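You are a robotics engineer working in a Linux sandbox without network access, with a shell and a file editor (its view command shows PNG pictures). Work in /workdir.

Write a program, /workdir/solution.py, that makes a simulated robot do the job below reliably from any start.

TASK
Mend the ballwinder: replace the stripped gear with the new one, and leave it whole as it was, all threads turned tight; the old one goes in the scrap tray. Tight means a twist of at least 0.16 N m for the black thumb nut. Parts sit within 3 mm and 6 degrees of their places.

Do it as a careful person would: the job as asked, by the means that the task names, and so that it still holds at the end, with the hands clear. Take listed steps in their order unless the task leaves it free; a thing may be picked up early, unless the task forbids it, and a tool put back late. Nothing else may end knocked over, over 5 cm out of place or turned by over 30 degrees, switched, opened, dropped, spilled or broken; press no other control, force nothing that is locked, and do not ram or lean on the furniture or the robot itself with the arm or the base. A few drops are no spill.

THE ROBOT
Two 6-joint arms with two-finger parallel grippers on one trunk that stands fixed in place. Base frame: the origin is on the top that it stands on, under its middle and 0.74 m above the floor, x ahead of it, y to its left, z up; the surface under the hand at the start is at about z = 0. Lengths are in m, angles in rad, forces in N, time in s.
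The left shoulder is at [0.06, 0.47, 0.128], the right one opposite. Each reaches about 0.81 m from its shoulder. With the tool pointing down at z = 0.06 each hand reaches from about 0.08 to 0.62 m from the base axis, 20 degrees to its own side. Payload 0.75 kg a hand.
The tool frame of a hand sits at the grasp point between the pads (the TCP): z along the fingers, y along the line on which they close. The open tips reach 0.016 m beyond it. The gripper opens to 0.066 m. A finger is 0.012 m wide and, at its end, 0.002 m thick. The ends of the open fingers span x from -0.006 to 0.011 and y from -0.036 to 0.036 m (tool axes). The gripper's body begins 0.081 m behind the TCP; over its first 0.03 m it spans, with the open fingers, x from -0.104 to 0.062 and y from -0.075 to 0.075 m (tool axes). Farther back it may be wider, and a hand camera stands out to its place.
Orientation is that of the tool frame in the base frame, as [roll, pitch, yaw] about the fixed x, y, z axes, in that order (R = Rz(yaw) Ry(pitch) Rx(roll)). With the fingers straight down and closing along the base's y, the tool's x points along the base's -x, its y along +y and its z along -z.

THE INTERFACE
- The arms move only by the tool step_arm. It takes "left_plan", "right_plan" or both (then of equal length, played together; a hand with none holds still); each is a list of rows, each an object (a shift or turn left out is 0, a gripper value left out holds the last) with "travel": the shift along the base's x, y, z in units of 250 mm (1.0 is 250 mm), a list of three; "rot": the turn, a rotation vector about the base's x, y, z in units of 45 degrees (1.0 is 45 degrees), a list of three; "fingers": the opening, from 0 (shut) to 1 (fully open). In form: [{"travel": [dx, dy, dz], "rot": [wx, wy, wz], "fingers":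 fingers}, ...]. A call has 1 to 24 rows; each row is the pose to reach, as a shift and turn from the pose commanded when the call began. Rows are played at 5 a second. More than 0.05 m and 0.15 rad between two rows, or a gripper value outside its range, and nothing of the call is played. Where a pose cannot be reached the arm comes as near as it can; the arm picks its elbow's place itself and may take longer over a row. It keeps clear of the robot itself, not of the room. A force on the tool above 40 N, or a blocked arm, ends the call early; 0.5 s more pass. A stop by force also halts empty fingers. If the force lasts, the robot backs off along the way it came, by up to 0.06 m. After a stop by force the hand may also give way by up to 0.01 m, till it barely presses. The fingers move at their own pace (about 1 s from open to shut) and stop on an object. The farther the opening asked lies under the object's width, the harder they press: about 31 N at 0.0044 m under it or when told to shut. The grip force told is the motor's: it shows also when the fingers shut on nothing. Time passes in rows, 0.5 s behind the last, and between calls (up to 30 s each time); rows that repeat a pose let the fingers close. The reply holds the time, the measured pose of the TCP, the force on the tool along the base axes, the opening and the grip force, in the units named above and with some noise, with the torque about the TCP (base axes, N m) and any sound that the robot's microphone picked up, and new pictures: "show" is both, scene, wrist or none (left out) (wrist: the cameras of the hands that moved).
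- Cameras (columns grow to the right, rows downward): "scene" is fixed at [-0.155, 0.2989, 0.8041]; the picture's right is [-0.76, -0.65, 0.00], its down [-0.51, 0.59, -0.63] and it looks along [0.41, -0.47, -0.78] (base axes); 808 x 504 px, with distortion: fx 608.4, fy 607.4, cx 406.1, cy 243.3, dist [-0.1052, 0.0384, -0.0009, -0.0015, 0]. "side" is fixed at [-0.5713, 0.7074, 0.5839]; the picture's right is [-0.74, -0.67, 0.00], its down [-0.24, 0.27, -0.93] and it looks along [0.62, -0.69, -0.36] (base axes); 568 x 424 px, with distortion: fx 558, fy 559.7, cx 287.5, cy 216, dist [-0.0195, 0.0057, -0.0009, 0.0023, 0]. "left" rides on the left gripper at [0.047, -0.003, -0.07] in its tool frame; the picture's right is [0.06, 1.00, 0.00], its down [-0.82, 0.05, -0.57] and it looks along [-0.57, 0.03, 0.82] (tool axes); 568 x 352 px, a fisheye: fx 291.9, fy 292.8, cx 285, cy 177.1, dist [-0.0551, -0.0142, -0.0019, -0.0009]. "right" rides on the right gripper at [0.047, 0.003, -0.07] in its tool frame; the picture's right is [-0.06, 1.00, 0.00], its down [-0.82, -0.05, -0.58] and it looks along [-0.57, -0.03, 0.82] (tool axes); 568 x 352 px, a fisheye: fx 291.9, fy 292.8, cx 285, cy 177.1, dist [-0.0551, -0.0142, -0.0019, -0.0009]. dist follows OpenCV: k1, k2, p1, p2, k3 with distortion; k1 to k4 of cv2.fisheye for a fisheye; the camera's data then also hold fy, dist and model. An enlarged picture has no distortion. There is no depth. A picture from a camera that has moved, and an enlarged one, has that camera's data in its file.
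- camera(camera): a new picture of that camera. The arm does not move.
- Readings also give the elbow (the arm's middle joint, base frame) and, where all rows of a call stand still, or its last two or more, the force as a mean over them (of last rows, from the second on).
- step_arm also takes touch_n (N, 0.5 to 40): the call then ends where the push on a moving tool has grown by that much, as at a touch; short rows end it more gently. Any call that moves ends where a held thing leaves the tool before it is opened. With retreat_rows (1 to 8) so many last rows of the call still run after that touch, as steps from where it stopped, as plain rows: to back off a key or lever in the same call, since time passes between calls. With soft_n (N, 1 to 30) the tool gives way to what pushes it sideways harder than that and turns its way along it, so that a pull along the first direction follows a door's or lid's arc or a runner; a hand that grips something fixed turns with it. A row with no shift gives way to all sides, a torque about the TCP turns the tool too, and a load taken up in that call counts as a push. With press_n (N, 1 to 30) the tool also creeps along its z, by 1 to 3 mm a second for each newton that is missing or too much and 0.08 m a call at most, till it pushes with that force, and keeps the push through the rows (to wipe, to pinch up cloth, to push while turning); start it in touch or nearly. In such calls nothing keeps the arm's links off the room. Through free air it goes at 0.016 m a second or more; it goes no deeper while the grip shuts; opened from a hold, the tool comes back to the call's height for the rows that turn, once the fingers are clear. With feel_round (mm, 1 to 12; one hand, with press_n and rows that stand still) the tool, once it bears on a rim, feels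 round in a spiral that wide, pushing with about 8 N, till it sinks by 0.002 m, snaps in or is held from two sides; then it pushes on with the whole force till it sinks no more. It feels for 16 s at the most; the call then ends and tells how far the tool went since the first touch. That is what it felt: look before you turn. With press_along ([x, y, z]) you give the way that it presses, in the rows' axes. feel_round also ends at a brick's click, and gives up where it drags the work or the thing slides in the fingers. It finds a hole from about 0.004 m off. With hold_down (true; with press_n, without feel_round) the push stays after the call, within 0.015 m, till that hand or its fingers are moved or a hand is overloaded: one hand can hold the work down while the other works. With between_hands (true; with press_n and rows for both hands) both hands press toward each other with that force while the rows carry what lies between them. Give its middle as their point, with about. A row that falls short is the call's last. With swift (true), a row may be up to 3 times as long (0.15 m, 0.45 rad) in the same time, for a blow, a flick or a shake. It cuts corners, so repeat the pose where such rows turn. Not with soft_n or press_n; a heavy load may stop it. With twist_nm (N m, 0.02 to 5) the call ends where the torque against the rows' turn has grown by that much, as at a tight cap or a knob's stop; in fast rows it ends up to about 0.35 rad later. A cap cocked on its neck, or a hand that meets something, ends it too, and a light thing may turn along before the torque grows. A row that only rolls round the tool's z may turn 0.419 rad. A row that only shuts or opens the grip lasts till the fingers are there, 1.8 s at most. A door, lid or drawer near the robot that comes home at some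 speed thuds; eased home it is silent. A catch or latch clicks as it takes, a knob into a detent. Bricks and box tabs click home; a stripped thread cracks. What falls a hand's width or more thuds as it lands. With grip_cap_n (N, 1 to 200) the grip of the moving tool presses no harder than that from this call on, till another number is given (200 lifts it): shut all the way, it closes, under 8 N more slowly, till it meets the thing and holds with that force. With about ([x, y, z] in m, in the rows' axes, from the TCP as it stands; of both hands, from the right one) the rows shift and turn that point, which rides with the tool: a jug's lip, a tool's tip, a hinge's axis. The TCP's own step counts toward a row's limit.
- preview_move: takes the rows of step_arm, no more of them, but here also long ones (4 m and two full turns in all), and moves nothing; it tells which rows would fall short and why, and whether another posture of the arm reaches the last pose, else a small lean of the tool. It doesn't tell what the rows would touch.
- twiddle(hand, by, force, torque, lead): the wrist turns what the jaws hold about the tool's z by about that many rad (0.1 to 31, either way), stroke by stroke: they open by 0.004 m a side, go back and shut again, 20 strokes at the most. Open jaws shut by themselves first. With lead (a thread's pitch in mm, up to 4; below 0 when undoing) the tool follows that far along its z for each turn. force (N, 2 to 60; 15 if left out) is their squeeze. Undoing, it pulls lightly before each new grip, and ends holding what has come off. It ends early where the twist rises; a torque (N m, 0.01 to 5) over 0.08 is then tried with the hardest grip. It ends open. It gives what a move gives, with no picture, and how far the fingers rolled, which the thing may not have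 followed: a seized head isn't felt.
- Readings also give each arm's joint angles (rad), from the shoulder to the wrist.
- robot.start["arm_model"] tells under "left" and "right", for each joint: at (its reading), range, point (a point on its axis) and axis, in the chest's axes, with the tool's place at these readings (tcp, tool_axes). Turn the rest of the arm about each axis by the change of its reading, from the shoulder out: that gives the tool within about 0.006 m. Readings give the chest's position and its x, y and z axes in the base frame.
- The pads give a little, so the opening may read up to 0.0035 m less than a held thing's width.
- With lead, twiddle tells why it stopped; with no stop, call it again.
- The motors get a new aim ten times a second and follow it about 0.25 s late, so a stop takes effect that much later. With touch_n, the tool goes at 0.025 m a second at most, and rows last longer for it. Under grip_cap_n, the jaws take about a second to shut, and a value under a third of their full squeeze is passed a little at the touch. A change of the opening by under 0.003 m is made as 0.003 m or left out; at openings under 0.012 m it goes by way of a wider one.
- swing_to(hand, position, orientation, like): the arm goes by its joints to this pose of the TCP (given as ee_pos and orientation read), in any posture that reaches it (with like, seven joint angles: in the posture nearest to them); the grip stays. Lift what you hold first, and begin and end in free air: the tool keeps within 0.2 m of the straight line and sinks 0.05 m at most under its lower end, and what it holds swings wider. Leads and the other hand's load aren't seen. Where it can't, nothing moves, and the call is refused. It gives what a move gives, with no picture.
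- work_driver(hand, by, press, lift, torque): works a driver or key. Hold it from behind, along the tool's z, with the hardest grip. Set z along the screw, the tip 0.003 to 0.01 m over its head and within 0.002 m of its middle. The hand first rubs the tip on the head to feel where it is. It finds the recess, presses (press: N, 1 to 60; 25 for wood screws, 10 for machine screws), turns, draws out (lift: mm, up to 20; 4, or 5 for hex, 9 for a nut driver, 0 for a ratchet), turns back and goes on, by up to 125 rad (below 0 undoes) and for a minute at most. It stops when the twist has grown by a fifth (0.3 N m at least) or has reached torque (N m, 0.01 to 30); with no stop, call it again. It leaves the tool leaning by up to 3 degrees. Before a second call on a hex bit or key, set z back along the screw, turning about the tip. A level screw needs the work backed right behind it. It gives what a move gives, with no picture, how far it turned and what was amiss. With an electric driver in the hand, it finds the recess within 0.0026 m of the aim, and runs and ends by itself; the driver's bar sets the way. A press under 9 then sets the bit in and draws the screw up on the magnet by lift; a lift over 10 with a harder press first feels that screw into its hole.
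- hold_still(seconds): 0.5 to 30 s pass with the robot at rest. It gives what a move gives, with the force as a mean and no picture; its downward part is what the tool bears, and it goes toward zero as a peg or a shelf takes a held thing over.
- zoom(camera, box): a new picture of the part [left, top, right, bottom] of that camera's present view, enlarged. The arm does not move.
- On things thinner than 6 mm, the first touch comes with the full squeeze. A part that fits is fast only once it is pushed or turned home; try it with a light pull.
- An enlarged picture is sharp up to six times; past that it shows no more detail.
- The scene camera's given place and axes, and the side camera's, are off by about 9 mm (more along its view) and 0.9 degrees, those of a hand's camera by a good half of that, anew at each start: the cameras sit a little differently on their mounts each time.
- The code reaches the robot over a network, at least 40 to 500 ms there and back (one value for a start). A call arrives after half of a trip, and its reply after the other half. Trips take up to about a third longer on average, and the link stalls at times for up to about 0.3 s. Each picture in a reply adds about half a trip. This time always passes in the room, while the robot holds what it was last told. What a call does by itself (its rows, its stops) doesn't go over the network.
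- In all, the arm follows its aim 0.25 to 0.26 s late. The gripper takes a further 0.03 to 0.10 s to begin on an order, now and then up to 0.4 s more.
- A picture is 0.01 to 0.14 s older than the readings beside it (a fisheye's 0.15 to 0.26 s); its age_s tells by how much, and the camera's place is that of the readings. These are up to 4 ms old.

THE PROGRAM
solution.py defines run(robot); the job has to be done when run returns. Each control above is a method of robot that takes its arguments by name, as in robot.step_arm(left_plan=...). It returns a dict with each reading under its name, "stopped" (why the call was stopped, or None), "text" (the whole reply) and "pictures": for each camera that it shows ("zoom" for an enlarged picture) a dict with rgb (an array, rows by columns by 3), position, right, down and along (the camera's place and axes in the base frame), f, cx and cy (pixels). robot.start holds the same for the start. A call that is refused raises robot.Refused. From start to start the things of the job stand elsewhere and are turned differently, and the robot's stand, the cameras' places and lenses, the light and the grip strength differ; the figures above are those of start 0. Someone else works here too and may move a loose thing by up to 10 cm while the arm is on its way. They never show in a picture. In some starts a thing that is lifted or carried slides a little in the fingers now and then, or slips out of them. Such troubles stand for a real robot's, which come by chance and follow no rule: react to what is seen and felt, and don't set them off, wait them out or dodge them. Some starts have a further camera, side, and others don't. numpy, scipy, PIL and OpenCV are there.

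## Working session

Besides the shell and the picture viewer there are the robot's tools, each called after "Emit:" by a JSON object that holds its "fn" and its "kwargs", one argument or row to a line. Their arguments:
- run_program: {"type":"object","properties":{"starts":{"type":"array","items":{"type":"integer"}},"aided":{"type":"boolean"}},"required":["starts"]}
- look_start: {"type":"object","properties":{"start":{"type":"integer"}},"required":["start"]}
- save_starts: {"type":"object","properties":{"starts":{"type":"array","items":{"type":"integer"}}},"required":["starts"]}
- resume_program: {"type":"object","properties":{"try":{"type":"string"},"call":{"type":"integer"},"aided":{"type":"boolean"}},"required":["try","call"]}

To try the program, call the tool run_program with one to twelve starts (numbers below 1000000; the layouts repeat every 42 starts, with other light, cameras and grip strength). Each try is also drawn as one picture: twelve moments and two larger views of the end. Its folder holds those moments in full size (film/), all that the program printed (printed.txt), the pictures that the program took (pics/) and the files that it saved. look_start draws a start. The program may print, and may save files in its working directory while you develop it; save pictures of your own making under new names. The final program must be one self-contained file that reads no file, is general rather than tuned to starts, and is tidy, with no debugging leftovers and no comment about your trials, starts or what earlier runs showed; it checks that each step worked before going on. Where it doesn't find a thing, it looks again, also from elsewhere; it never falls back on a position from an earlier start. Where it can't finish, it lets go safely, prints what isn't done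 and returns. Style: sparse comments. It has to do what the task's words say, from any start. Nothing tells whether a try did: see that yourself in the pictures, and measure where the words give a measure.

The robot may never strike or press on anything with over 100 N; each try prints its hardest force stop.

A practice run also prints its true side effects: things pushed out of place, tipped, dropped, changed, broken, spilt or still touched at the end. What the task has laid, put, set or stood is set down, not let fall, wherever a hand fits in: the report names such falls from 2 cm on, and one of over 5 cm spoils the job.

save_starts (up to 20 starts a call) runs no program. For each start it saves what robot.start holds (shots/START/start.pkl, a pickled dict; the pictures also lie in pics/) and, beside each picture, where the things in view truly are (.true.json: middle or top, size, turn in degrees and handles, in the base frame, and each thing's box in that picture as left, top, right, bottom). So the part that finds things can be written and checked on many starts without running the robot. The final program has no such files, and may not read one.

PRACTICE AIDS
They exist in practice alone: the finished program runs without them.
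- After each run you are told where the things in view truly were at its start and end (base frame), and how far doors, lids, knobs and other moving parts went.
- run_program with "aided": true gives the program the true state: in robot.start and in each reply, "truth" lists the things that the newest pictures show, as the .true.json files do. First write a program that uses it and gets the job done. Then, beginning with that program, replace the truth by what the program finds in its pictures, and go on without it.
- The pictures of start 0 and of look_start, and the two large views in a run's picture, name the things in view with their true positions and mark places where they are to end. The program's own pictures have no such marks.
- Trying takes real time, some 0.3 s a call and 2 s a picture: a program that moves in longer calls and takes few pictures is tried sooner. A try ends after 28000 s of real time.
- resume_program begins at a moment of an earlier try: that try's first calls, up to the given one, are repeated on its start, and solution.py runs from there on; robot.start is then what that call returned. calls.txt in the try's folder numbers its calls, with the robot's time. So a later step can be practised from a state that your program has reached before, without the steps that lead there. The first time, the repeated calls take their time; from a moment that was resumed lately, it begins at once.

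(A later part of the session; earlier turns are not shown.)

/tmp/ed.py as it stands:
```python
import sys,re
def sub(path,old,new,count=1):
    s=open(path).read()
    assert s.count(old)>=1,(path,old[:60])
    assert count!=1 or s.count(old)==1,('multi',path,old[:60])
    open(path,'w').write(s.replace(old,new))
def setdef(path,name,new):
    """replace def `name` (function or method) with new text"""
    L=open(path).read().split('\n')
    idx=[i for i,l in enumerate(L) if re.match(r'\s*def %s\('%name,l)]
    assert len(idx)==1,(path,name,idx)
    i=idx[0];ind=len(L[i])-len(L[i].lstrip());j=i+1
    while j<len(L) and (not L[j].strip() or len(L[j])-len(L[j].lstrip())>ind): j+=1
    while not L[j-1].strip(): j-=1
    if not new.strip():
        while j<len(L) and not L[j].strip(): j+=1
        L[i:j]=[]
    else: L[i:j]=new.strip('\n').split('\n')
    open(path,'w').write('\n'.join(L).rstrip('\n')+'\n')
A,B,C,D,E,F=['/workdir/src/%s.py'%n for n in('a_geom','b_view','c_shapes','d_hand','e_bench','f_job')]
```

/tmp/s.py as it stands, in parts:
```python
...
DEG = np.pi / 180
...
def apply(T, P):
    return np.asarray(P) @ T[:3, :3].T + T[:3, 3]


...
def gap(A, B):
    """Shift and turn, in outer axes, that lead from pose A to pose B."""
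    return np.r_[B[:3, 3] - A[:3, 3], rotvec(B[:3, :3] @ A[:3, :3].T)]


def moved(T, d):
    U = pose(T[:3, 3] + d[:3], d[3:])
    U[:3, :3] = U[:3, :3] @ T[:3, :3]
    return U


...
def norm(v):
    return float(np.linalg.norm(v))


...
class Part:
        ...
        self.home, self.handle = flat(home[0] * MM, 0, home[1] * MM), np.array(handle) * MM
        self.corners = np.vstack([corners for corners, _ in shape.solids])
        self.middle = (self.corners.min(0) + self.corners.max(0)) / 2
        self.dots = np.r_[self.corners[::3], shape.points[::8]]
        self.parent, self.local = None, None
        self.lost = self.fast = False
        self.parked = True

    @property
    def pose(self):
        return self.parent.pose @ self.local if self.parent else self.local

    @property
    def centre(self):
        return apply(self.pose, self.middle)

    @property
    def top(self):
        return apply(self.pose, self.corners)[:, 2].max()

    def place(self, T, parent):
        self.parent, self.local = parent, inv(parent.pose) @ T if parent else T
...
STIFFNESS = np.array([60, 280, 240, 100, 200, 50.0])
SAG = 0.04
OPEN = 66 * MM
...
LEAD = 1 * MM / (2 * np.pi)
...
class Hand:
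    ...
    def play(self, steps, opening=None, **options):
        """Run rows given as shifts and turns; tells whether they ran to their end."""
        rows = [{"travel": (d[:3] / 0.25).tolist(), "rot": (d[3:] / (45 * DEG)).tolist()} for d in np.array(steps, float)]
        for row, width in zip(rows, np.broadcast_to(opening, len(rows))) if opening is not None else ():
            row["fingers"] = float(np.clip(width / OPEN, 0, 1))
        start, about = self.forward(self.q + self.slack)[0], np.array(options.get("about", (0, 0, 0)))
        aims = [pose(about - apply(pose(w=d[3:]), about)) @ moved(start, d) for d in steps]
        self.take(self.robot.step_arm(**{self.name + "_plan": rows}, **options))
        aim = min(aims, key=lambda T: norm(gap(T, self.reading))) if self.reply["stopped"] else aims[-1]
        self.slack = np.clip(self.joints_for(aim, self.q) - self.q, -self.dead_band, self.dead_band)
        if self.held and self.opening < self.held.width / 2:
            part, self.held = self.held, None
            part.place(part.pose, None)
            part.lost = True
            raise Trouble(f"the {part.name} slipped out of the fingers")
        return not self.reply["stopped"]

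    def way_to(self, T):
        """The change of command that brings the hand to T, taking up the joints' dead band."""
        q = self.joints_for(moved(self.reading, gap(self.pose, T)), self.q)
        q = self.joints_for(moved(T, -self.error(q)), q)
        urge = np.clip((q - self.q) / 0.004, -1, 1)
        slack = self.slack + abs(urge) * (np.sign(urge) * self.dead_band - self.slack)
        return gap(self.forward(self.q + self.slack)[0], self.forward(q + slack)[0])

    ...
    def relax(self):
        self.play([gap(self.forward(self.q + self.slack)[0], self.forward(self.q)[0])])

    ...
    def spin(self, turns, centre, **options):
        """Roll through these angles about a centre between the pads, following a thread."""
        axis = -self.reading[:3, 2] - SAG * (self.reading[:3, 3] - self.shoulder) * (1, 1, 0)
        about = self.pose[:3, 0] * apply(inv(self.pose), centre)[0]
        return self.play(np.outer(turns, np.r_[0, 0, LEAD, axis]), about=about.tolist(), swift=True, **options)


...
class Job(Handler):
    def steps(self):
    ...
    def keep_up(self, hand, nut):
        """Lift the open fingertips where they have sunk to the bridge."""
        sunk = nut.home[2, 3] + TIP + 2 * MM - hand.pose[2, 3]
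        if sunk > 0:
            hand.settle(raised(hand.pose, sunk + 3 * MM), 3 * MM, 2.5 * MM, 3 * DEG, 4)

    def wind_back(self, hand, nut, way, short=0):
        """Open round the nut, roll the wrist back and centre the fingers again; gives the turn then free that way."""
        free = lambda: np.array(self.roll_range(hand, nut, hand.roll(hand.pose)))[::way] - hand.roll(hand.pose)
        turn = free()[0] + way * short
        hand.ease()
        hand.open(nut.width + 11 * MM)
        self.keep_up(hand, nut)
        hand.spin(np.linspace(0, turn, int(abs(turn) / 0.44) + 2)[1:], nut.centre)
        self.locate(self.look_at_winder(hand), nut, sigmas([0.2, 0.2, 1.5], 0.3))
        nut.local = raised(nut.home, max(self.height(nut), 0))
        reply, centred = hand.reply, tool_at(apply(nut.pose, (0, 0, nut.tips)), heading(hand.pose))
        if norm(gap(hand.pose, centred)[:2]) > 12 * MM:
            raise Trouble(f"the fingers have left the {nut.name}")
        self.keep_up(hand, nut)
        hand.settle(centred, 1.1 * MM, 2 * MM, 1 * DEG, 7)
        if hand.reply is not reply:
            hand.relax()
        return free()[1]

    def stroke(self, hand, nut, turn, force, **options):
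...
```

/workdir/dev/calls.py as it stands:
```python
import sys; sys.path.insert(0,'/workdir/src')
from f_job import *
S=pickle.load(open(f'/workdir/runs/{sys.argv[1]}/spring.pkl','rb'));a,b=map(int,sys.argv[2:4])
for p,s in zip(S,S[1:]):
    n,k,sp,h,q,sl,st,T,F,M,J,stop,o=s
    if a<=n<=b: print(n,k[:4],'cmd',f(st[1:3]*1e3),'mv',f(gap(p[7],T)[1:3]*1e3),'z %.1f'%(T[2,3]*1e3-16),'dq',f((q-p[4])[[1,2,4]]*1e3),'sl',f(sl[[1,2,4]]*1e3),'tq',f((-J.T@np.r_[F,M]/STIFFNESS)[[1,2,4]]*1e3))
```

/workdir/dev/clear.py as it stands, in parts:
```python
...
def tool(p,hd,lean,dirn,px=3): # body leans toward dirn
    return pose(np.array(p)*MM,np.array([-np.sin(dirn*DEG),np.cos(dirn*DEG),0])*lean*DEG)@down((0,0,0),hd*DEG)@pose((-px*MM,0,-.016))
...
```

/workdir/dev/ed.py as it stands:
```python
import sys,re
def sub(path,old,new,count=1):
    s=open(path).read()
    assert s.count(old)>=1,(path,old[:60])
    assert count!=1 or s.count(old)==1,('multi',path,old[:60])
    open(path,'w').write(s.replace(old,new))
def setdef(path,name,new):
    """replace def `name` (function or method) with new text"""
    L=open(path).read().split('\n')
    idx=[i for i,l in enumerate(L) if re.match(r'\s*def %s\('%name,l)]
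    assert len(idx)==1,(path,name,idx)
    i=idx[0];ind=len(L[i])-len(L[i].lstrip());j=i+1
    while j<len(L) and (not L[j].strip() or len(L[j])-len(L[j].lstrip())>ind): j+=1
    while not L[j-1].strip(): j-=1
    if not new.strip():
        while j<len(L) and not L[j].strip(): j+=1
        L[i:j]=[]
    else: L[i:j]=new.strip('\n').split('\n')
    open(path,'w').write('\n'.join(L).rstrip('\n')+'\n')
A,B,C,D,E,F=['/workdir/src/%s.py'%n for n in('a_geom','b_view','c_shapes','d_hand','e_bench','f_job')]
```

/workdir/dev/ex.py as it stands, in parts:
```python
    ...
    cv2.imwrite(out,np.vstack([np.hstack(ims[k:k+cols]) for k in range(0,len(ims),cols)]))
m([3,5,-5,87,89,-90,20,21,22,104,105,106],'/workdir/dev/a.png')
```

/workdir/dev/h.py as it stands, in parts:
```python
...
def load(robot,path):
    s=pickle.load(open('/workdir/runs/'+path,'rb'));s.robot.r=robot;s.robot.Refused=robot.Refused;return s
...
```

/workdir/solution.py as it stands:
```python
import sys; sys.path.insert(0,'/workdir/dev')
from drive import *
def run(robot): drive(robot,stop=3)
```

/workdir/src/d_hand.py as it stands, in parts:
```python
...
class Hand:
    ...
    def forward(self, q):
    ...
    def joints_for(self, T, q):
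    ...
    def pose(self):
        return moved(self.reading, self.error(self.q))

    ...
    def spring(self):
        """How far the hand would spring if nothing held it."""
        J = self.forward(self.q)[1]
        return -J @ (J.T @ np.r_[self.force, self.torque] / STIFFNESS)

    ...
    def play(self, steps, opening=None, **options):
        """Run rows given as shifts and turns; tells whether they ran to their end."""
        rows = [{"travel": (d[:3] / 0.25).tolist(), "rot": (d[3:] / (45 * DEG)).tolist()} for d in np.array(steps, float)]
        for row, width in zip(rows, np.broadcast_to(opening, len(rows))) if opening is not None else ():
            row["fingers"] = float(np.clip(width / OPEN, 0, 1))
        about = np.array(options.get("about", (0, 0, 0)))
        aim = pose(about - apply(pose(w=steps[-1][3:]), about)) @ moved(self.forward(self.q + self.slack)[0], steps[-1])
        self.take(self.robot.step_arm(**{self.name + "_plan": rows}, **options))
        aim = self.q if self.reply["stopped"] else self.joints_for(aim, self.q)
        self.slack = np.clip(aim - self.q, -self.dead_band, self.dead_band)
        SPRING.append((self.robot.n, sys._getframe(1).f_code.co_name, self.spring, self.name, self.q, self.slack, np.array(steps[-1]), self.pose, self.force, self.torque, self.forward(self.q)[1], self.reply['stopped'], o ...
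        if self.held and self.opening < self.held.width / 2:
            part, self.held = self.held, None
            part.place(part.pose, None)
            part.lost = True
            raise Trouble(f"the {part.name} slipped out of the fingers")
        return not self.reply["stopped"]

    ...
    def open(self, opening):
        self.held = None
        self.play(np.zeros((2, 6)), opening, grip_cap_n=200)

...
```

```bash
cd /workdir && python3 dev/calls.py 045_start35 160 203; python3 dev/calls.py 045_start35 263 345
```

```text
160 go cmd [-0.4 -2.1] mv [-0.0 0.1] z 49.6 dq [-0.1 -0.2 0.3] sl [-6.9 -4.2 2.8] tq [-4.2 -0.8 2.5]
161 go cmd [-0.4 -1.8] mv [-0.0 0.0] z 49.6 dq [0.0 -0.0 0.0] sl [-1.5 -4.2 2.8] tq [-3.4 -3.5 -1.3]
162 go cmd [-0.5 -1.2] mv [-0.5 0.1] z 49.7 dq [-0.1 -0.2 -1.8] sl [2.7 -4.2 2.8] tq [-2.7 0.8 1.9]
163 rela cmd [0.6 0.1] mv [0.0 0.0] z 49.7 dq [0.0 0.0 0.0] sl [0.0 0.0 0.0] tq [-1.9 0.8 1.4]
164 shut cmd [0.0 0.0] mv [-0.3 -0.0] z 49.7 dq [0.4 -0.7 -0.7] sl [-0.4 0.7 0.7] tq [-0.6 -2.0 -1.0]
165 spin cmd [0.0 0.4] mv [4.8 0.2] z 49.9 dq [-0.9 1.0 23.5] sl [-14.1 4.2 -2.8] tq [1.8 0.7 -0.1]
166 open cmd [0.0 0.0] mv [-0.2 -0.0] z 49.9 dq [0.6 -0.9 0.2] sl [-14.1 4.2 -2.8] tq [-2.4 1.8 2.5]
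167 spin cmd [-0.0 -0.4] mv [-5.3 7.6] z 57.5 dq [18.8 -58.0 53.4] sl [-14.2 4.2 -2.8] tq [-2.7 -8.0 -5.2]
171 go cmd [0.7 -6.7] mv [-1.1 -11.2] z 46.3 dq [1.3 36.5 -58.9] sl [-14.3 4.2 -2.8] tq [0.0 6.2 5.2]
172 go cmd [1.8 4.4] mv [2.1 -0.4] z 45.9 dq [-13.9 25.0 -23.0] sl [-14.2 -0.5 2.8] tq [0.8 8.9 7.0]
173 go cmd [-1.3 5.9] mv [0.7 2.5] z 48.3 dq [-6.1 1.5 3.3] sl [-14.2 -4.2 2.8] tq [-4.3 -0.8 2.5]
174 go cmd [-0.6 1.6] mv [0.2 1.2] z 49.5 dq [-0.8 -2.8 5.7] sl [-14.2 -4.2 0.4] tq [-5.3 -2.4 1.6]
175 go cmd [-0.9 0.8] mv [-2.6 3.5] z 53.0 dq [-4.8 -4.2 -5.2] sl [-9.6 -2.3 2.8] tq [-2.2 6.1 6.3]
176 go cmd [2.4 -10.9] mv [0.4 0.0] z 53.0 dq [-0.4 0.6 1.5] sl [12.5 -1.3 2.8] tq [3.0 2.8 0.8]
177 go cmd [0.9 -2.5] mv [0.2 -1.3] z 51.7 dq [1.0 2.8 -3.3] sl [14.2 -3.6 2.8] tq [1.4 -0.9 -1.4]
178 rela cmd [-0.5 5.8] mv [0.4 -0.1] z 51.7 dq [1.2 -1.8 4.4] sl [-1.2 1.8 -2.8] tq [2.3 6.6 4.6]
179 shut cmd [0.0 0.0] mv [0.2 -0.3] z 51.3 dq [0.4 0.5 -0.6] sl [-1.6 1.3 -2.2] tq [0.9 7.2 5.5]
180 spin cmd [0.0 0.4] mv [4.7 0.3] z 51.6 dq [-11.2 17.8 0.6] sl [-14.1 4.2 -2.8] tq [5.2 6.6 3.2]
181 open cmd [0.0 0.0] mv [0.1 -0.1] z 51.5 dq [-0.2 0.7 -0.1] sl [-13.9 3.5 -2.7] tq [-0.2 5.2 4.9]
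182 spin cmd [-0.0 -0.4] mv [-1.5 3.0] z 54.5 dq [4.9 -18.9 19.0] sl [-11.4 4.2 -2.8] tq [-0.5 -6.6 -5.5]
186 go cmd [-3.4 -14.3] mv [-2.1 -13.6] z 41.0 dq [32.8 -5.8 -13.1] sl [-9.2 1.8 -2.8] tq [-0.3 -6.6 -6.4]
187 go cmd [-0.7 12.1] mv [-1.0 0.8] z 41.8 dq [0.7 -4.1 1.1] sl [-14.2 4.2 -2.8] tq [-3.4 1.8 3.5]
188 go cmd [-0.0 9.4] mv [-2.1 10.9] z 52.7 dq [-22.9 -0.2 -2.8] sl [-14.3 4.2 -2.8] tq [-1.1 8.4 8.0]
189 go cmd [1.4 -1.1] mv [0.6 -0.7] z 52.0 dq [0.2 2.2 -0.4] sl [-14.3 4.2 -2.8] tq [0.4 10.6 8.9]
190 go cmd [1.0 -0.6] mv [2.0 -0.6] z 51.4 dq [-5.8 11.9 -6.1] sl [-9.4 -3.9 2.7] tq [-0.9 8.2 7.5]
191 rela cmd [1.1 -5.6] mv [0.2 -0.1] z 51.3 dq [-0.0 0.4 -0.0] sl [0.0 -0.4 0.0] tq [-1.3 2.9 3.4]
192 shut cmd [0.0 0.0] mv [0.0 -0.1] z 51.2 dq [-0.2 0.7 -0.5] sl [0.2 -1.1 0.5] tq [0.3 1.7 1.9]
193 spin cmd [0.0 0.4] mv [3.1 0.4] z 51.6 dq [-2.8 3.4 11.6] sl [-14.1 4.2 -2.8] tq [4.1 4.2 1.5]
194 open cmd [0.0 0.0] mv [-0.0 0.0] z 51.6 dq [-0.8 1.2 -1.7] sl [-13.4 3.0 -1.1] tq [-1.5 1.5 2.9]
195 spin cmd [-0.0 -0.4] mv [-1.8 3.8] z 55.4 dq [4.5 -21.0 20.1] sl [-14.2 4.2 -2.8] tq [-0.8 -6.8 -5.1]
199 go cmd [-1.9 -5.1] mv [-3.3 -2.0] z 53.4 dq [2.3 2.1 -20.8] sl [-10.2 4.2 -2.8] tq [2.9 3.0 0.3]
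200 go cmd [0.9 -3.5] mv [1.4 -3.3] z 50.1 dq [1.3 9.5 -7.1] sl [-5.8 -2.5 2.8] tq [3.8 2.8 -0.4]
201 rela cmd [0.6 -3.5] mv [1.0 -4.8] z 45.4 dq [10.1 -0.0 1.8] sl [-10.1 0.0 -1.8] tq [-0.5 -4.3 -3.4]
202 shut cmd [0.0 0.0] mv [-0.1 -0.6] z 44.7 dq [2.2 -1.4 1.1] sl [-12.2 1.5 -2.8] tq [1.7 -3.3 -3.7]
203 open cmd [0.0 0.0] mv [-0.0 -0.3] z 44.4 dq [0.7 -0.1 -0.1] sl [-12.9 1.6 -2.7] tq [-2.0 -5.5 -3.4]
263 rela cmd [-0.0 -5.4] mv [0.4 -1.2] z 50.9 dq [-0.7 5.4 -5.9] sl [0.7 -4.2 2.8] tq [-0.5 5.7 5.3]
264 shut cmd [0.0 0.0] mv [0.0 0.1] z 51.0 dq [-0.2 -0.1 0.2] sl [0.9 -4.1 2.6] tq [-0.9 -1.4 0.1]
265 spin cmd [0.0 0.6] mv [1.2 1.0] z 52.0 dq [0.5 -4.5 11.9] sl [-14.2 4.2 -2.8] tq [6.4 13.5 7.4]
266 open cmd [0.0 0.0] mv [-0.4 0.0] z 52.0 dq [-0.5 0.8 -3.1] sl [-13.7 3.4 0.3] tq [1.6 5.3 3.2]
267 spin cmd [-0.0 -0.6] mv [4.4 -3.8] z 48.2 dq [-0.5 14.3 -0.6] sl [-14.1 4.2 -2.8] tq [-3.3 3.1 5.0]
271 go cmd [-5.7 -2.9] mv [-3.1 2.7] z 51.0 dq [0.3 -10.5 0.8] sl [9.5 -4.2 2.8] tq [-3.4 -8.7 -5.3]
272 go cmd [-1.4 -0.0] mv [-2.5 2.4] z 53.4 dq [1.0 -10.1 2.5] sl [13.2 -1.7 2.8] tq [-0.9 -7.0 -5.3]
273 rela cmd [-0.7 5.8] mv [-0.8 1.6] z 55.0 dq [1.0 -7.3 6.3] sl [-1.0 4.2 -2.8] tq [-2.1 -5.9 -3.5]
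274 shut cmd [0.0 0.0] mv [0.2 0.7] z 55.7 dq [-0.0 -2.4 5.9] sl [-1.0 4.2 -2.8] tq [0.7 -0.8 -1.8]
275 spin cmd [0.0 0.6] mv [5.7 0.7] z 56.4 dq [-3.7 3.7 22.2] sl [-14.1 4.2 -2.8] tq [6.3 6.1 0.9]
276 open cmd [0.0 0.0] mv [-1.8 0.0] z 56.4 dq [0.2 -0.5 -8.4] sl [-14.1 4.2 2.8] tq [2.5 6.5 3.7]
277 spin cmd [-0.0 -0.6] mv [-0.9 3.7] z 60.1 dq [5.9 -22.6 27.1] sl [-14.2 4.2 -2.8] tq [-0.9 -4.8 -3.9]
281 go cmd [-2.0 -6.9] mv [-3.6 -4.6] z 55.5 dq [-1.6 19.6 -45.0] sl [-14.1 4.2 -2.8] tq [3.4 3.1 0.4]
282 go cmd [1.0 -1.6] mv [1.2 -3.2] z 52.3 dq [-0.5 12.0 -11.6] sl [-13.4 -2.9 2.8] tq [2.3 3.7 1.4]
283 rela cmd [1.1 -7.2] mv [0.6 -4.9] z 47.4 dq [10.4 -0.2 0.0] sl [-10.4 0.2 -0.0] tq [0.8 0.2 -0.5]
284 shut cmd [0.0 0.0] mv [0.3 -0.6] z 46.8 dq [-1.2 4.2 -4.6] sl [-9.2 -4.0 2.8] tq [2.7 1.6 -0.8]
285 spin cmd [0.0 0.6] mv [2.5 -0.7] z 46.1 dq [-15.1 28.1 -25.7] sl [-13.7 -1.2 0.8] tq [13.1 12.5 2.5]
286 push cmd [-1.6 3.8] mv [-0.1 -0.1] z 46.0 dq [0.8 -0.9 0.7] sl [-14.1 -4.2 0.1] tq [9.1 7.3 0.9]
287 push cmd [-1.0 2.4] mv [0.0 0.0] z 46.0 dq [0.0 0.0 0.0] sl [-14.1 -4.2 0.1] tq [0.1 -3.6 -2.7]
288 open cmd [0.0 0.0] mv [-1.7 0.0] z 46.0 dq [-0.2 0.3 -9.0] sl [-14.0 -4.2 2.8] tq [-0.0 1.5 1.9]
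289 go cmd [0.1 4.1] mv [2.1 -0.1] z 45.9 dq [-1.2 2.2 7.5] sl [-14.1 -4.2 2.8] tq [-2.7 -1.4 1.0]
290 go cmd [-2.0 4.2] mv [-1.5 3.5] z 49.4 dq [0.5 -13.2 12.5] sl [-14.2 0.6 -2.8] tq [-4.2 -3.2 0.3]
291 spin cmd [-0.0 -0.6] mv [-2.7 9.0] z 58.4 dq [13.2 -53.8 62.6] sl [-14.2 4.2 -2.8] tq [-0.0 -3.0 -2.7]
295 go cmd [0.2 -4.3] mv [0.2 -6.1] z 52.3 dq [-1.5 23.4 -32.4] sl [-14.2 4.2 -2.8] tq [1.8 6.0 3.8]
296 rela cmd [0.0 -5.6] mv [-0.8 -0.8] z 51.5 dq [0.9 1.3 -5.5] sl [-0.9 -1.3 2.8] tq [2.7 1.7 -0.7]
297 shut cmd [0.0 0.0] mv [0.1 -1.4] z 50.1 dq [3.8 -1.5 1.8] sl [-4.7 0.2 1.0] tq [1.2 -2.0 -2.2]
298 spin cmd [0.0 0.6] mv [6.7 0.3] z 50.4 dq [-24.5 40.0 -21.4] sl [-14.1 4.2 -2.8] tq [11.7 11.8 3.0]
299 push cmd [-1.3 3.2] mv [0.0 -0.0] z 50.4 dq [-1.0 1.7 -2.2] sl [-14.1 -1.1 -0.6] tq [7.7 6.4 0.7]
300 push cmd [-0.8 2.0] mv [0.0 0.0] z 50.4 dq [0.0 0.0 0.0] sl [-14.1 -3.4 -0.5] tq [4.0 2.2 -0.0]
301 open cmd [0.0 0.0] mv [-0.4 -0.1] z 50.3 dq [-1.1 2.4 -5.7] sl [-12.9 -4.2 2.8] tq [0.8 6.6 4.8]
302 spin cmd [-0.0 -0.6] mv [-6.4 4.0] z 54.3 dq [18.2 -44.5 31.7] sl [-14.2 4.2 -2.8] tq [1.7 0.0 -1.4]
306 go cmd [1.6 0.3] mv [1.6 -2.4] z 51.9 dq [-0.1 7.8 -2.9] sl [-14.2 -1.0 2.8] tq [1.1 3.3 2.4]
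307 go cmd [-1.1 3.7] mv [0.9 -0.2] z 51.7 dq [-0.3 1.1 2.1] sl [-14.2 -4.2 2.8] tq [-3.3 -4.8 -1.7]
308 go cmd [-1.0 2.9] mv [-1.0 2.4] z 54.1 dq [0.6 -9.4 8.8] sl [-14.2 -0.0 -2.7] tq [-3.8 -6.5 -3.0]
309 rela cmd [1.2 -6.8] mv [-0.8 0.8] z 54.9 dq [1.5 -5.4 3.8] sl [-1.5 4.2 -2.8] tq [0.3 -1.8 -2.2]
310 shut cmd [0.0 0.0] mv [0.7 -0.5] z 54.5 dq [-0.1 1.9 0.8] sl [-1.5 2.3 -2.8] tq [4.0 -0.7 -3.3]
311 spin cmd [0.0 0.6] mv [3.7 0.4] z 54.8 dq [-11.0 17.1 -5.0] sl [-14.1 4.2 -2.8] tq [11.7 9.6 0.4]
312 push cmd [-1.4 3.6] mv [-0.1 0.0] z 54.8 dq [0.8 -1.4 1.3] sl [-14.1 1.6 -2.8] tq [7.6 6.4 0.0]
313 push cmd [-0.9 2.2] mv [0.0 0.0] z 54.8 dq [0.0 0.0 0.0] sl [-14.1 -0.8 -2.8] tq [6.5 3.6 -1.3]
314 push cmd [-0.7 1.8] mv [0.0 0.0] z 54.8 dq [0.0 0.0 0.0] sl [-14.1 -2.8 -2.7] tq [3.3 1.0 -0.8]
315 open cmd [0.0 0.0] mv [0.0 0.0] z 54.8 dq [0.0 0.0 0.0] sl [-14.1 -2.8 -2.7] tq [-3.2 -2.5 -0.7]
316 spin cmd [-0.0 -0.6] mv [-6.4 5.9] z 60.8 dq [29.1 -69.2 61.8] sl [-14.3 4.2 -2.8] tq [-2.5 -6.2 -3.7]
320 go cmd [2.4 -5.7] mv [3.6 -15.4] z 45.4 dq [-2.4 58.1 -66.7] sl [-14.2 4.2 -2.0] tq [1.1 10.2 8.1]
321 go cmd [-0.7 9.9] mv [-0.8 8.5] z 53.9 dq [-18.9 1.6 0.1] sl [-14.2 2.9 -0.3] tq [-2.0 3.8 4.8]
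322 rela cmd [-0.1 -5.9] mv [-1.0 1.3] z 55.2 dq [-2.5 -0.5 -3.5] sl [2.5 0.5 2.8] tq [-0.6 4.2 4.3]
323 shut cmd [0.0 0.0] mv [0.4 0.0] z 55.2 dq [0.1 -0.1 2.3] sl [2.4 0.6 0.5] tq [1.2 0.6 0.5]
324 spin cmd [0.0 0.6] mv [5.0 0.5] z 55.7 dq [-7.6 10.9 9.0] sl [-14.1 4.2 -2.8] tq [4.7 9.4 5.3]
325 open cmd [0.0 0.0] mv [-0.3 0.0] z 55.7 dq [-0.2 0.3 -1.8] sl [-13.9 3.9 -1.0] tq [2.1 6.1 3.6]
326 spin cmd [-0.0 -0.6] mv [-4.1 4.4] z 60.1 dq [12.6 -36.3 30.1] sl [-14.2 4.2 -2.8] tq [1.7 2.6 0.8]
330 go cmd [-0.0 -3.9] mv [0.7 -6.7] z 53.4 dq [-1.2 23.9 -31.2] sl [-14.2 4.2 -2.8] tq [1.7 4.3 2.2]
331 go cmd [-0.4 1.7] mv [-0.4 -0.9] z 52.5 dq [0.6 2.1 -4.9] sl [-14.2 2.7 0.5] tq [1.9 8.5 6.2]
332 go cmd [-0.6 3.9] mv [-0.3 -0.1] z 52.4 dq [0.7 -0.8 0.2] sl [-14.2 -0.1 2.8] tq [-1.3 2.9 3.5]
333 go cmd [-0.0 3.5] mv [0.8 0.7] z 53.1 dq [-2.6 2.0 1.8] sl [-14.2 -3.2 2.8] tq [-2.5 3.7 5.6]
334 go cmd [-0.9 2.9] mv [0.2 0.8] z 53.9 dq [-0.1 -2.7 4.4] sl [-14.2 -3.6 -1.0] tq [-5.2 -1.6 2.5]
335 rela cmd [2.0 -7.8] mv [-0.2 -0.8] z 53.1 dq [-1.3 5.0 -8.2] sl [1.3 -4.2 2.8] tq [-1.6 2.8 3.7]
336 shut cmd [0.0 0.0] mv [0.5 0.0] z 53.1 dq [0.8 -1.4 4.1] sl [0.5 -2.8 -1.3] tq [-0.5 4.7 4.3]
337 spin cmd [0.0 0.6] mv [0.3 5.0] z 58.1 dq [0.1 -17.7 27.7] sl [-14.2 4.2 -2.8] tq [0.4 3.7 2.8]
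338 go cmd [-1.2 5.9] mv [1.0 1.1] z 59.2 dq [0.2 -4.0 10.9] sl [-14.1 -4.2 1.6] tq [-4.0 -5.3 -1.6]
339 go cmd [-0.2 3.5] mv [0.4 1.5] z 60.7 dq [-0.6 -4.3 8.3] sl [-14.1 -4.2 2.8] tq [-4.5 -4.7 -0.9]
340 go cmd [-0.6 3.5] mv [-1.2 4.0] z 64.7 dq [-0.2 -13.6 13.8] sl [-14.2 2.4 -2.8] tq [-6.2 -5.8 -0.6]
341 go cmd [-0.5 13.9] mv [-0.2 9.1] z 73.8 dq [-8.5 -17.5 25.9] sl [-14.2 -4.2 2.8] tq [-5.3 -2.0 2.3]
345 trav cmd [66.1 6.1] mv [60.2 14.9] z 88.7 dq [-140.3 180.5 -8.1] sl [-13.2 4.2 -2.8] tq [-1.0 6.6 7.1]
```

```bash
cd /workdir && cat > dev/dead.py <<'E'
import sys; sys.path.insert(0,'/workdir/src')
from f_job import *
import matplotlib; matplotlib.use('Agg'); import matplotlib.pyplot as plt
run=sys.argv[1];S=pickle.load(open(f'/workdir/runs/{run}/spring.pkl','rb'))
import glob
job=pickle.load(open(glob.glob(f'/workdir/runs/{run}/state_1_*.pkl')[0],'rb'))
fig,ax=plt.subplots(6,2,figsize=(16,11))
for c,h in enumerate(job.hands):
    C=None;R=[]
    for n,k,sp,name,q,sl,st,T,F,M,J,stop,o in S:
        if name!=h.name: continue
        if C is None or stop: C=h.forward(q)[0]
        else:
            a=np.array(o.get('about',(0,0,0)));C=pose(a-apply(pose(w=st[3:]),a))@moved(C,st)
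        R.append((n,*(h.joints_for(C,q)-q)*1e3,k=='spin',bool(stop)))
    R=np.array(R)
    for j in range(6):
        ax[j,c].plot(R[:,0],R[:,1+j],'.-');m=R[:,7]>0;ax[j,c].plot(R[m,0],R[m,1+j],'r.');m=R[:,8]>0;ax[j,c].plot(R[m,0],R[m,1+j],'ko');ax[j,c].grid()
plt.tight_layout();plt.savefig('/workdir/dev/a.png',dpi=70)
E
python3 dev/dead.py 045_start35; grep '!!' runs/045_start35/trace.txt | cut -c1-200
```

```text
68 !! step_arm heard: popTraceback (most recent call last):
  File "/workdir/dev/dead.py", line 3, in <module>
    import matplotlib; matplotlib.use('Agg'); import matplotlib.pyplot as plt
    ^^^^^^^^^^^^^^^^^
ModuleNotFoundError: No module named 'matplotlib'
```

View /workdir/dev/a.png

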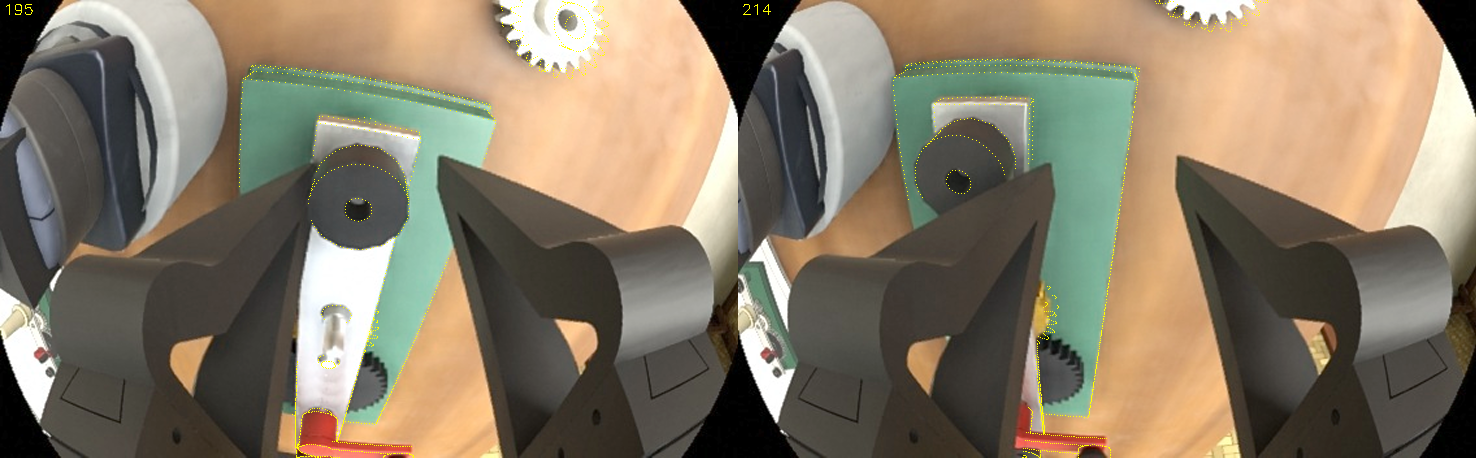

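```bash
cd /workdir && cat > dev/plot.py <<'E'
import numpy as np,cv2
def panel(series,w=760,h=150,title=''):
    im=np.full((h,w,3),255,np.uint8);X=np.concatenate([s[0] for s in series]);Y=np.concatenate([s[1] for s in series])
    x0,x1,y0,y1=X.min(),X.max()+1e-9,Y.min()-1e-9,Y.max()+1e-9
    P=lambda x,y:np.int32(np.c_[45+(x-x0)/(x1-x0)*(w-55),h-12-(y-y0)/(y1-y0)*(h-20)])
    for y in np.linspace(y0,y1,5):
        p=P(np.array([x0,x1]),np.array([y,y]));cv2.line(im,tuple(p[0].tolist()),tuple(p[1].tolist()),(220,)*3);cv2.putText(im,'%.3g'%y,(0,int(p[0,1])+4),0,.35,(0,0,0))
    for x in np.linspace(x0,x1,8): cv2.putText(im,'%.3g'%x,(int(P(np.array([x]),np.array([y0]))[0,0])-10,h-1),0,.33,(0,0,0))
    for x,y,c,line in series:
        p=P(x,y)
        if line: cv2.polylines(im,[p],False,c)
        for q in p: cv2.circle(im,tuple(q.tolist()),1 if line else 2,c,-1)
    cv2.putText(im,title,(50,12),0,.4,(0,120,0));return im
def save(rows): cv2.imwrite('/workdir/dev/a.png',np.vstack([np.hstack(r) for r in rows]))
E
cat > dev/dead.py <<'E'
import sys; sys.path[:0]=['/workdir/src','/workdir/dev']
from f_job import *
from plot import *
import glob
def dead(run):
    S=pickle.load(open(f'/workdir/runs/{run}/spring.pkl','rb'))
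    job=pickle.load(open(glob.glob(f'/workdir/runs/{run}/state_1_*.pkl')[0],'rb'))
    for h in job.hands:
        C=None;R=[]
        for n,k,sp,name,q,sl,st,T,F,M,J,stop,o in S:
            if name!=h.name: continue
            if C is None or stop: C=h.forward(q)[0]
            else:
                a=np.array(o.get('about',(0,0,0)));C=pose(a-apply(pose(w=st[3:]),a))@moved(C,st)
            R.append((n,*(h.joints_for(C,q)-q)*1e3,k=='spin',bool(stop),*gap(h.forward(q)[0],C)*1e3))
        yield h,np.array(R)
if __name__=='__main__':
    cols=[];o=9 if len(sys.argv)>2 else 1
    for h,R in dead(sys.argv[1]):
        m=R[:,7]>0;s=R[:,8]>0
        cols.append([panel([(R[:,0],R[:,o+j],(200,100,0),1),(R[m,0],R[m,o+j],(0,0,255),0),(R[s,0],R[s,o+j],(0,0,0),0)],title=h.name+str(j)) for j in range(6)])
    save(list(zip(*cols)))
E
python3 dev/dead.py 045_start35
```

```text
(no output)
```

View /workdir/dev/a.png

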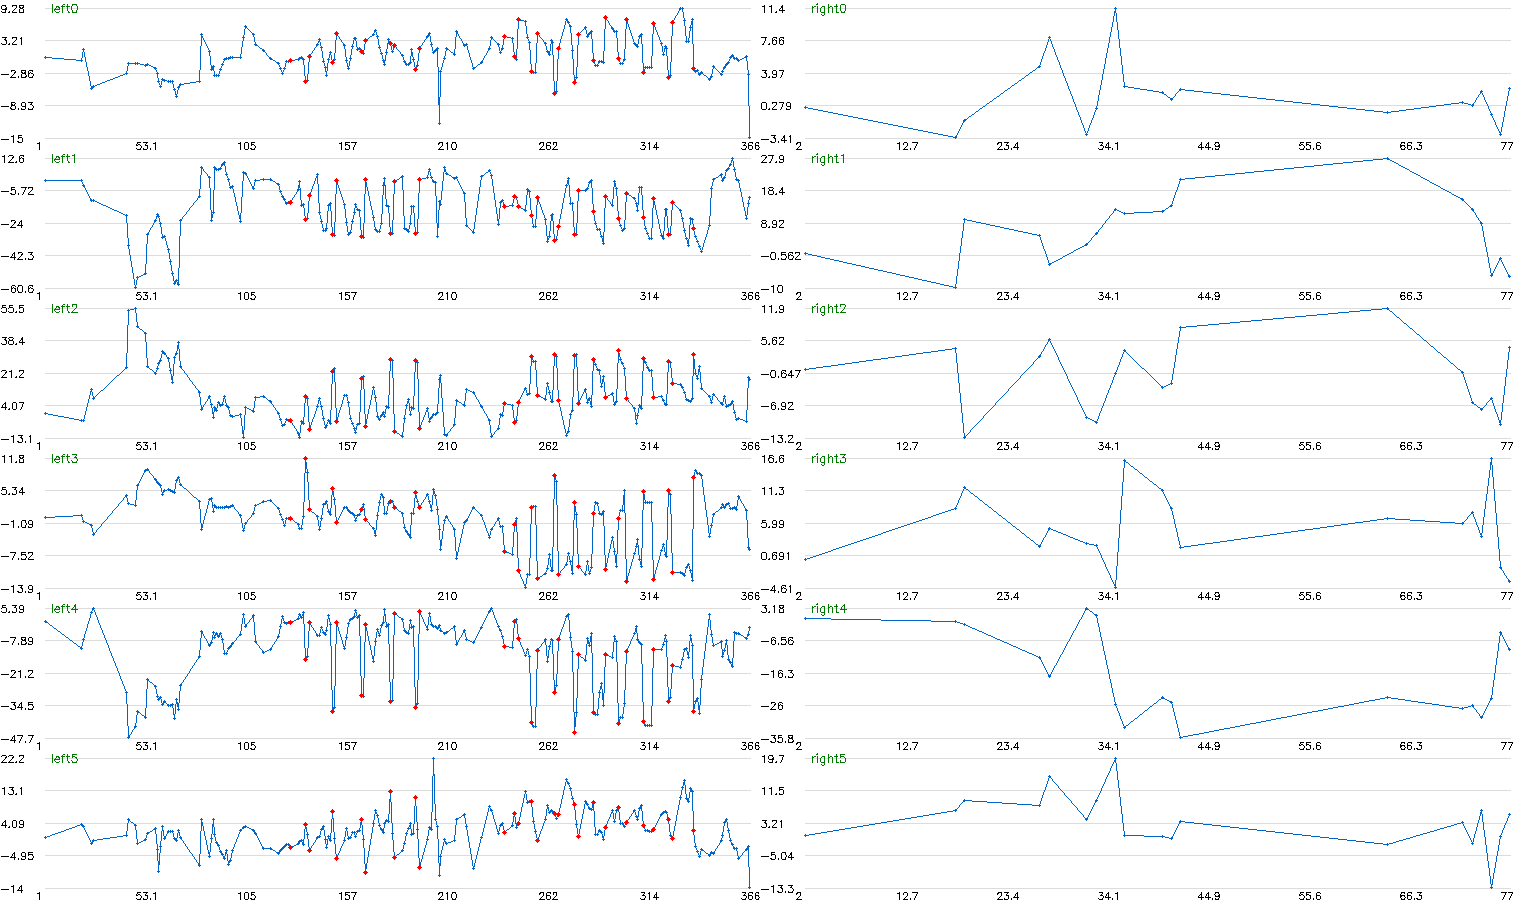

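```bash
cd /workdir && cat > dev/dead.py <<'E'
import sys; sys.path[:0]=['/workdir/src','/workdir/dev']
from f_job import *
from plot import *
import glob
def dead(run,nominal=True):
    S=pickle.load(open(f'/workdir/runs/{run}/spring.pkl','rb'))
    job=pickle.load(open(glob.glob(f'/workdir/runs/{run}/state_1_*.pkl')[0],'rb'))
    for h in job.hands:
        C=h.tool.copy();R=[]
        print(run,h.name,Rotation.from_matrix(C[:3,:3]).as_euler('xyz').round(3),C[:3,3].round(4))
        if nominal: C[:3,:3]=np.diag([-1,1,-1.])
        for n,k,sp,name,q,sl,st,T,F,M,J,stop,o in S:
            if name!=h.name: continue
            if stop: C=h.forward(q)[0]
            else:
                a=np.array(o.get('about',(0,0,0)));C=pose(a-apply(pose(w=st[3:]),a))@moved(C,st)
            R.append((n,*(h.joints_for(C,q)-q)*1e3,k=='spin',bool(stop),*gap(h.forward(q)[0],C)*1e3))
        yield h,np.array(R)
if __name__=='__main__':
    cols=[];o=1
    for nom in (True,False):
        h,R=list(dead(sys.argv[1],nom))[int(sys.argv[2])]
        m=R[:,7]>0;s=R[:,8]>0
        cols.append([panel([(R[:,0],R[:,o+j],(200,100,0),1),(R[m,0],R[m,o+j],(0,0,255),0),(R[s,0],R[s,o+j],(0,0,0),0)],title=h.name+str(j)+str(nom)) for j in range(6)])
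    save(list(zip(*cols)))
E
python3 dev/dead.py 045_start35 0; grep -n "def fingers" -A22 src/*.py
```

```text
045_start35 left [ 3.141 -0.014 -3.141] [0.3962 0.4711 0.2537]
045_start35 right [-3.139 -0.013 -3.14 ] [ 0.308  -0.3483  0.2593]
045_start35 left [ 3.141 -0.014 -3.141] [0.3962 0.4711 0.2537]
045_start35 right [-3.139 -0.013 -3.14 ] [ 0.308  -0.3483  0.2593]
src/c_shapes.py:8:def fingers(opening):
src/c_shapes.py-9-    shape = Shape(1.0)
src/c_shapes.py-10-    for side in (1, -1):
src/c_shapes.py-11-        flip = np.array([1, side, 1])
src/c_shapes.py-12-        root = np.array([0, opening / MM / 2, 0])
src/c_shapes.py-13-        shape.line(*(root + [(14.95, 14.83, -14.05), (9.05, 1.56, 15.95), (9.05, -0.02, 15.95),
src/c_shapes.py-14-                             (-0.72, -0.15, 15.6), (-22.89, 6.07, -44.4)]) * flip)
src/c_shapes.py-15-        shape.solid((root + [(9.05, 0, 15.95), (9.05, 1.5, 15.95), (-0.7, -0.1, 15.6), (-0.7, 1.5, 15.6),
src/c_shapes.py-16-                             (22.7, 32.3, -54), (22.7, 7.3, -54), (-26.3, 7.2, -54), (-26.3, 32, -54)]) * flip)
src/c_shapes.py-17-        shape.solid((root + [(x, y, z) for x in (12, 28) for y in (6, 26) for z in (-38, -62)]) * flip)
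src/c_shapes.py-18-        shape.solid((root + [(x, y, z) for x in (-26, 0, 24) for y in (7, 20, 36, 70) for z in (-54, -70)]) * flip)
src/c_shapes.py-19-    return shape
src/c_shapes.py-20-
src/c_shapes.py-21-
src/c_shapes.py-22-def robot_shape():
src/c_shapes.py-23-    """The trunk's pole and the feet of the arms."""
src/c_shapes.py-24-    shape = Shape().solid(disc(0, 60, 47)).solid(disc(60, 100, 37))
src/c_shapes.py-25-    for z in range(0, 500, 50):
src/c_shapes.py-26-        shape.solid(disc(z + 90, z + 91, 22, -0.28 * z) + disc(z + 140, z + 141, 22, -0.28 * (z + 50)))
src/c_shapes.py-27-    for y in (-470, 470):
src/c_shapes.py-28-        shape.solid(disc(0, 20, 110, 60, y) + disc(20, 130, 60, 60, y)).solid(disc(0, 45, 65, -90, y))
src/c_shapes.py-29-    return shape
src/c_shapes.py-30-
```

View /workdir/dev/a.png

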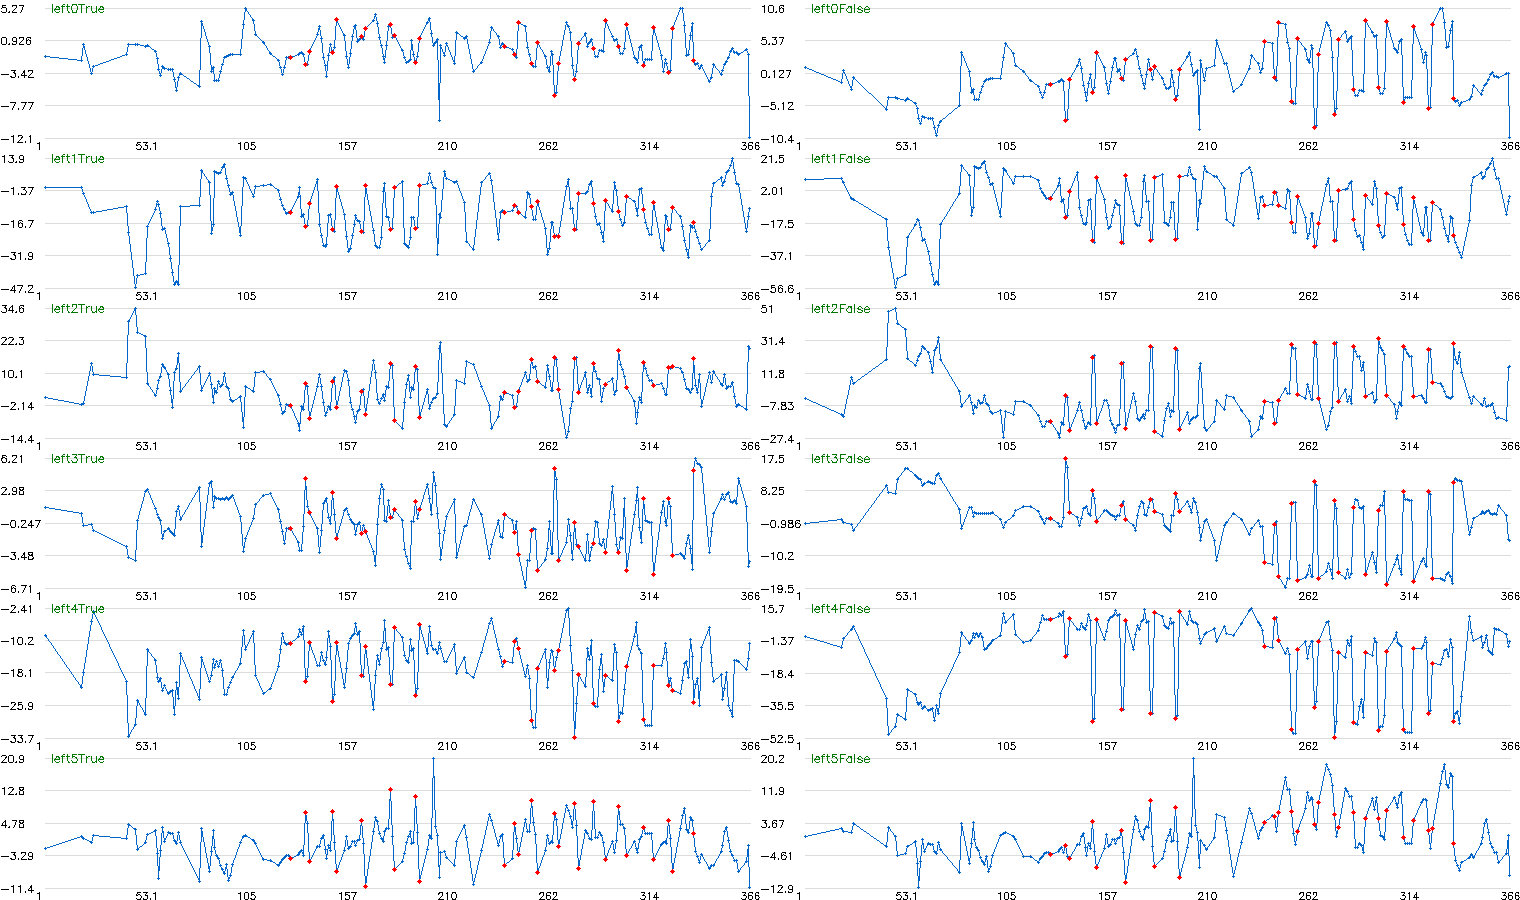

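```bash
cd /workdir && cat > dev/sag.py <<'E'
from dead import *
for run in sys.argv[1:]:
    S=pickle.load(open(f'/workdir/runs/{run}/spring.pkl','rb'))
    job=pickle.load(open(glob.glob(f'/workdir/runs/{run}/state_1_*.pkl')[0],'rb'))
    for h in job.hands:
        C=h.tool.copy();C[:3,:3]=np.diag([-1,1,-1.]);R=[];seen=0
        for n,k,sp,name,q,sl,st,T,F,M,J,stop,o in S:
            if name!=h.name: continue
            if stop: break
            C=moved(C,st);T=h.forward(q)[0];r=(T[:3,3]-h.shoulder)*(1,1,0);w=gap(T,C)[3:]
            seen=6 if k=='spin' else seen-1
            if seen>0: R.append((norm(r),w@np.cross(r,(0,0,1))/norm(r)**2,w@r/norm(r)))
        if R: print(run,h.name,len(R),np.mean(R,0).round(3),np.std(R,0).round(3))
E
cd dev; python3 sag.py 045_start{35,22,21,3} 042_start{0,2,17,27,9,8}
```

```text
045_start35 left 120 [ 0.475  0.056 -0.   ] [0.005 0.022 0.003]
045_start22 left 104 [0.473 0.066 0.001] [0.002 0.025 0.006]
045_start21 left 148 [0.477 0.044 0.003] [0.002 0.023 0.012]
045_start3 right 83 [0.428 0.061 0.004] [0.001 0.022 0.003]Traceback (most recent call last):
  File "/workdir/dev/sag.py", line 3, in <module>
    S=pickle.load(open(f'/workdir/runs/{run}/spring.pkl','rb'))
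                  ~~~~^^^^^^^^^^^^^^^^^^^^^^^^^^^^^^^^^^^^^^^^
FileNotFoundError: [Errno 2] No such file or directory: '/workdir/runs/042_start0/spring.pkl'
```

```bash
cd /workdir && python3 - <<'E'
import sys; sys.path.insert(0,'dev')
from ed import *
sub(D,'SAG = 0.04','SAG = 0.05')
sub(D,'''        rows = [{"travel": (d[:3] / 0.25).tolist(), "rot": (d[3:] / (45 * DEG)).tolist()} for d in np.array(steps, float)]
''','''        sag = pose(w=SAG * np.cross(self.reading[:3, 3] - self.shoulder, (0, 0, 1)))
        rows = [{"travel": (d[:3] / 0.25).tolist(), "rot": apply(sag, d[3:] / (45 * DEG)).tolist()} for d in steps]
''')
sub(D,'moved(self.forward(self.q + self.slack)[0], steps[-1])','moved(self.command, steps[-1])')
sub(D,'gap(self.forward(self.q + self.slack)[0], self.forward(q + slack)[0])','gap(self.command, self.forward(q + slack)[0])')
sub(D,'gap(self.forward(self.q + self.slack)[0], self.forward(self.q)[0])','gap(self.command, self.reading)')
sub(D,'''    @property
    def spring(self):''','''    @property
    def command(self):
        return self.forward(self.q + self.slack)[0]

    @property
    def spring(self):''')
sub(D,'''        axis = -self.reading[:3, 2] - SAG * (self.reading[:3, 3] - self.shoulder) * (1, 1, 0)
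''','')
sub(D,'''        return self.play(np.outer(turns, np.r_[0, 0, LEAD, axis]), about=about.tolist(), swift=True, **options)''',
'''        steps = np.outer(turns, np.r_[0, 0, LEAD, -self.command[:3, 2]])
        return self.play(steps, about=about.tolist(), swift=True, **options)''')
sub(F,'''        if hand.reply is not reply:
            hand.relax()
''','''        if hand.reply is not reply:
            hand.relax()
            self.keep_up(hand, nut)
''')
E
python3 dev/build.py /tmp/s.py; grep -n "\.play(" src/*.py
```

```text
unused globals set()
1831 lines; longest 125
src/d_hand.py:211:        return self.play(np.outer(shares, way), opening, **options)
src/d_hand.py:228:        self.play([gap(self.command, self.reading)])
src/d_hand.py:232:        self.play(np.zeros((2, 6)), opening, grip_cap_n=200)
src/d_hand.py:235:        self.play(np.zeros((2, 6)), 0, grip_cap_n=force)
src/d_hand.py:240:        return self.play([J @ (J[2] * -newtons / STIFFNESS)])
src/d_hand.py:250:            self.play([self.spring * (-0.7, -0.7, 0, 0, 0, 0)])
src/d_hand.py:258:        return self.play(steps, about=about.tolist(), swift=True, **options)
src/e_bench.py:358:            if not hand.play([gap(poses[i], T) for T in leg], opening) or norm(gap(hand.pose, leg[-1])[:3]) > 0.04:
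```

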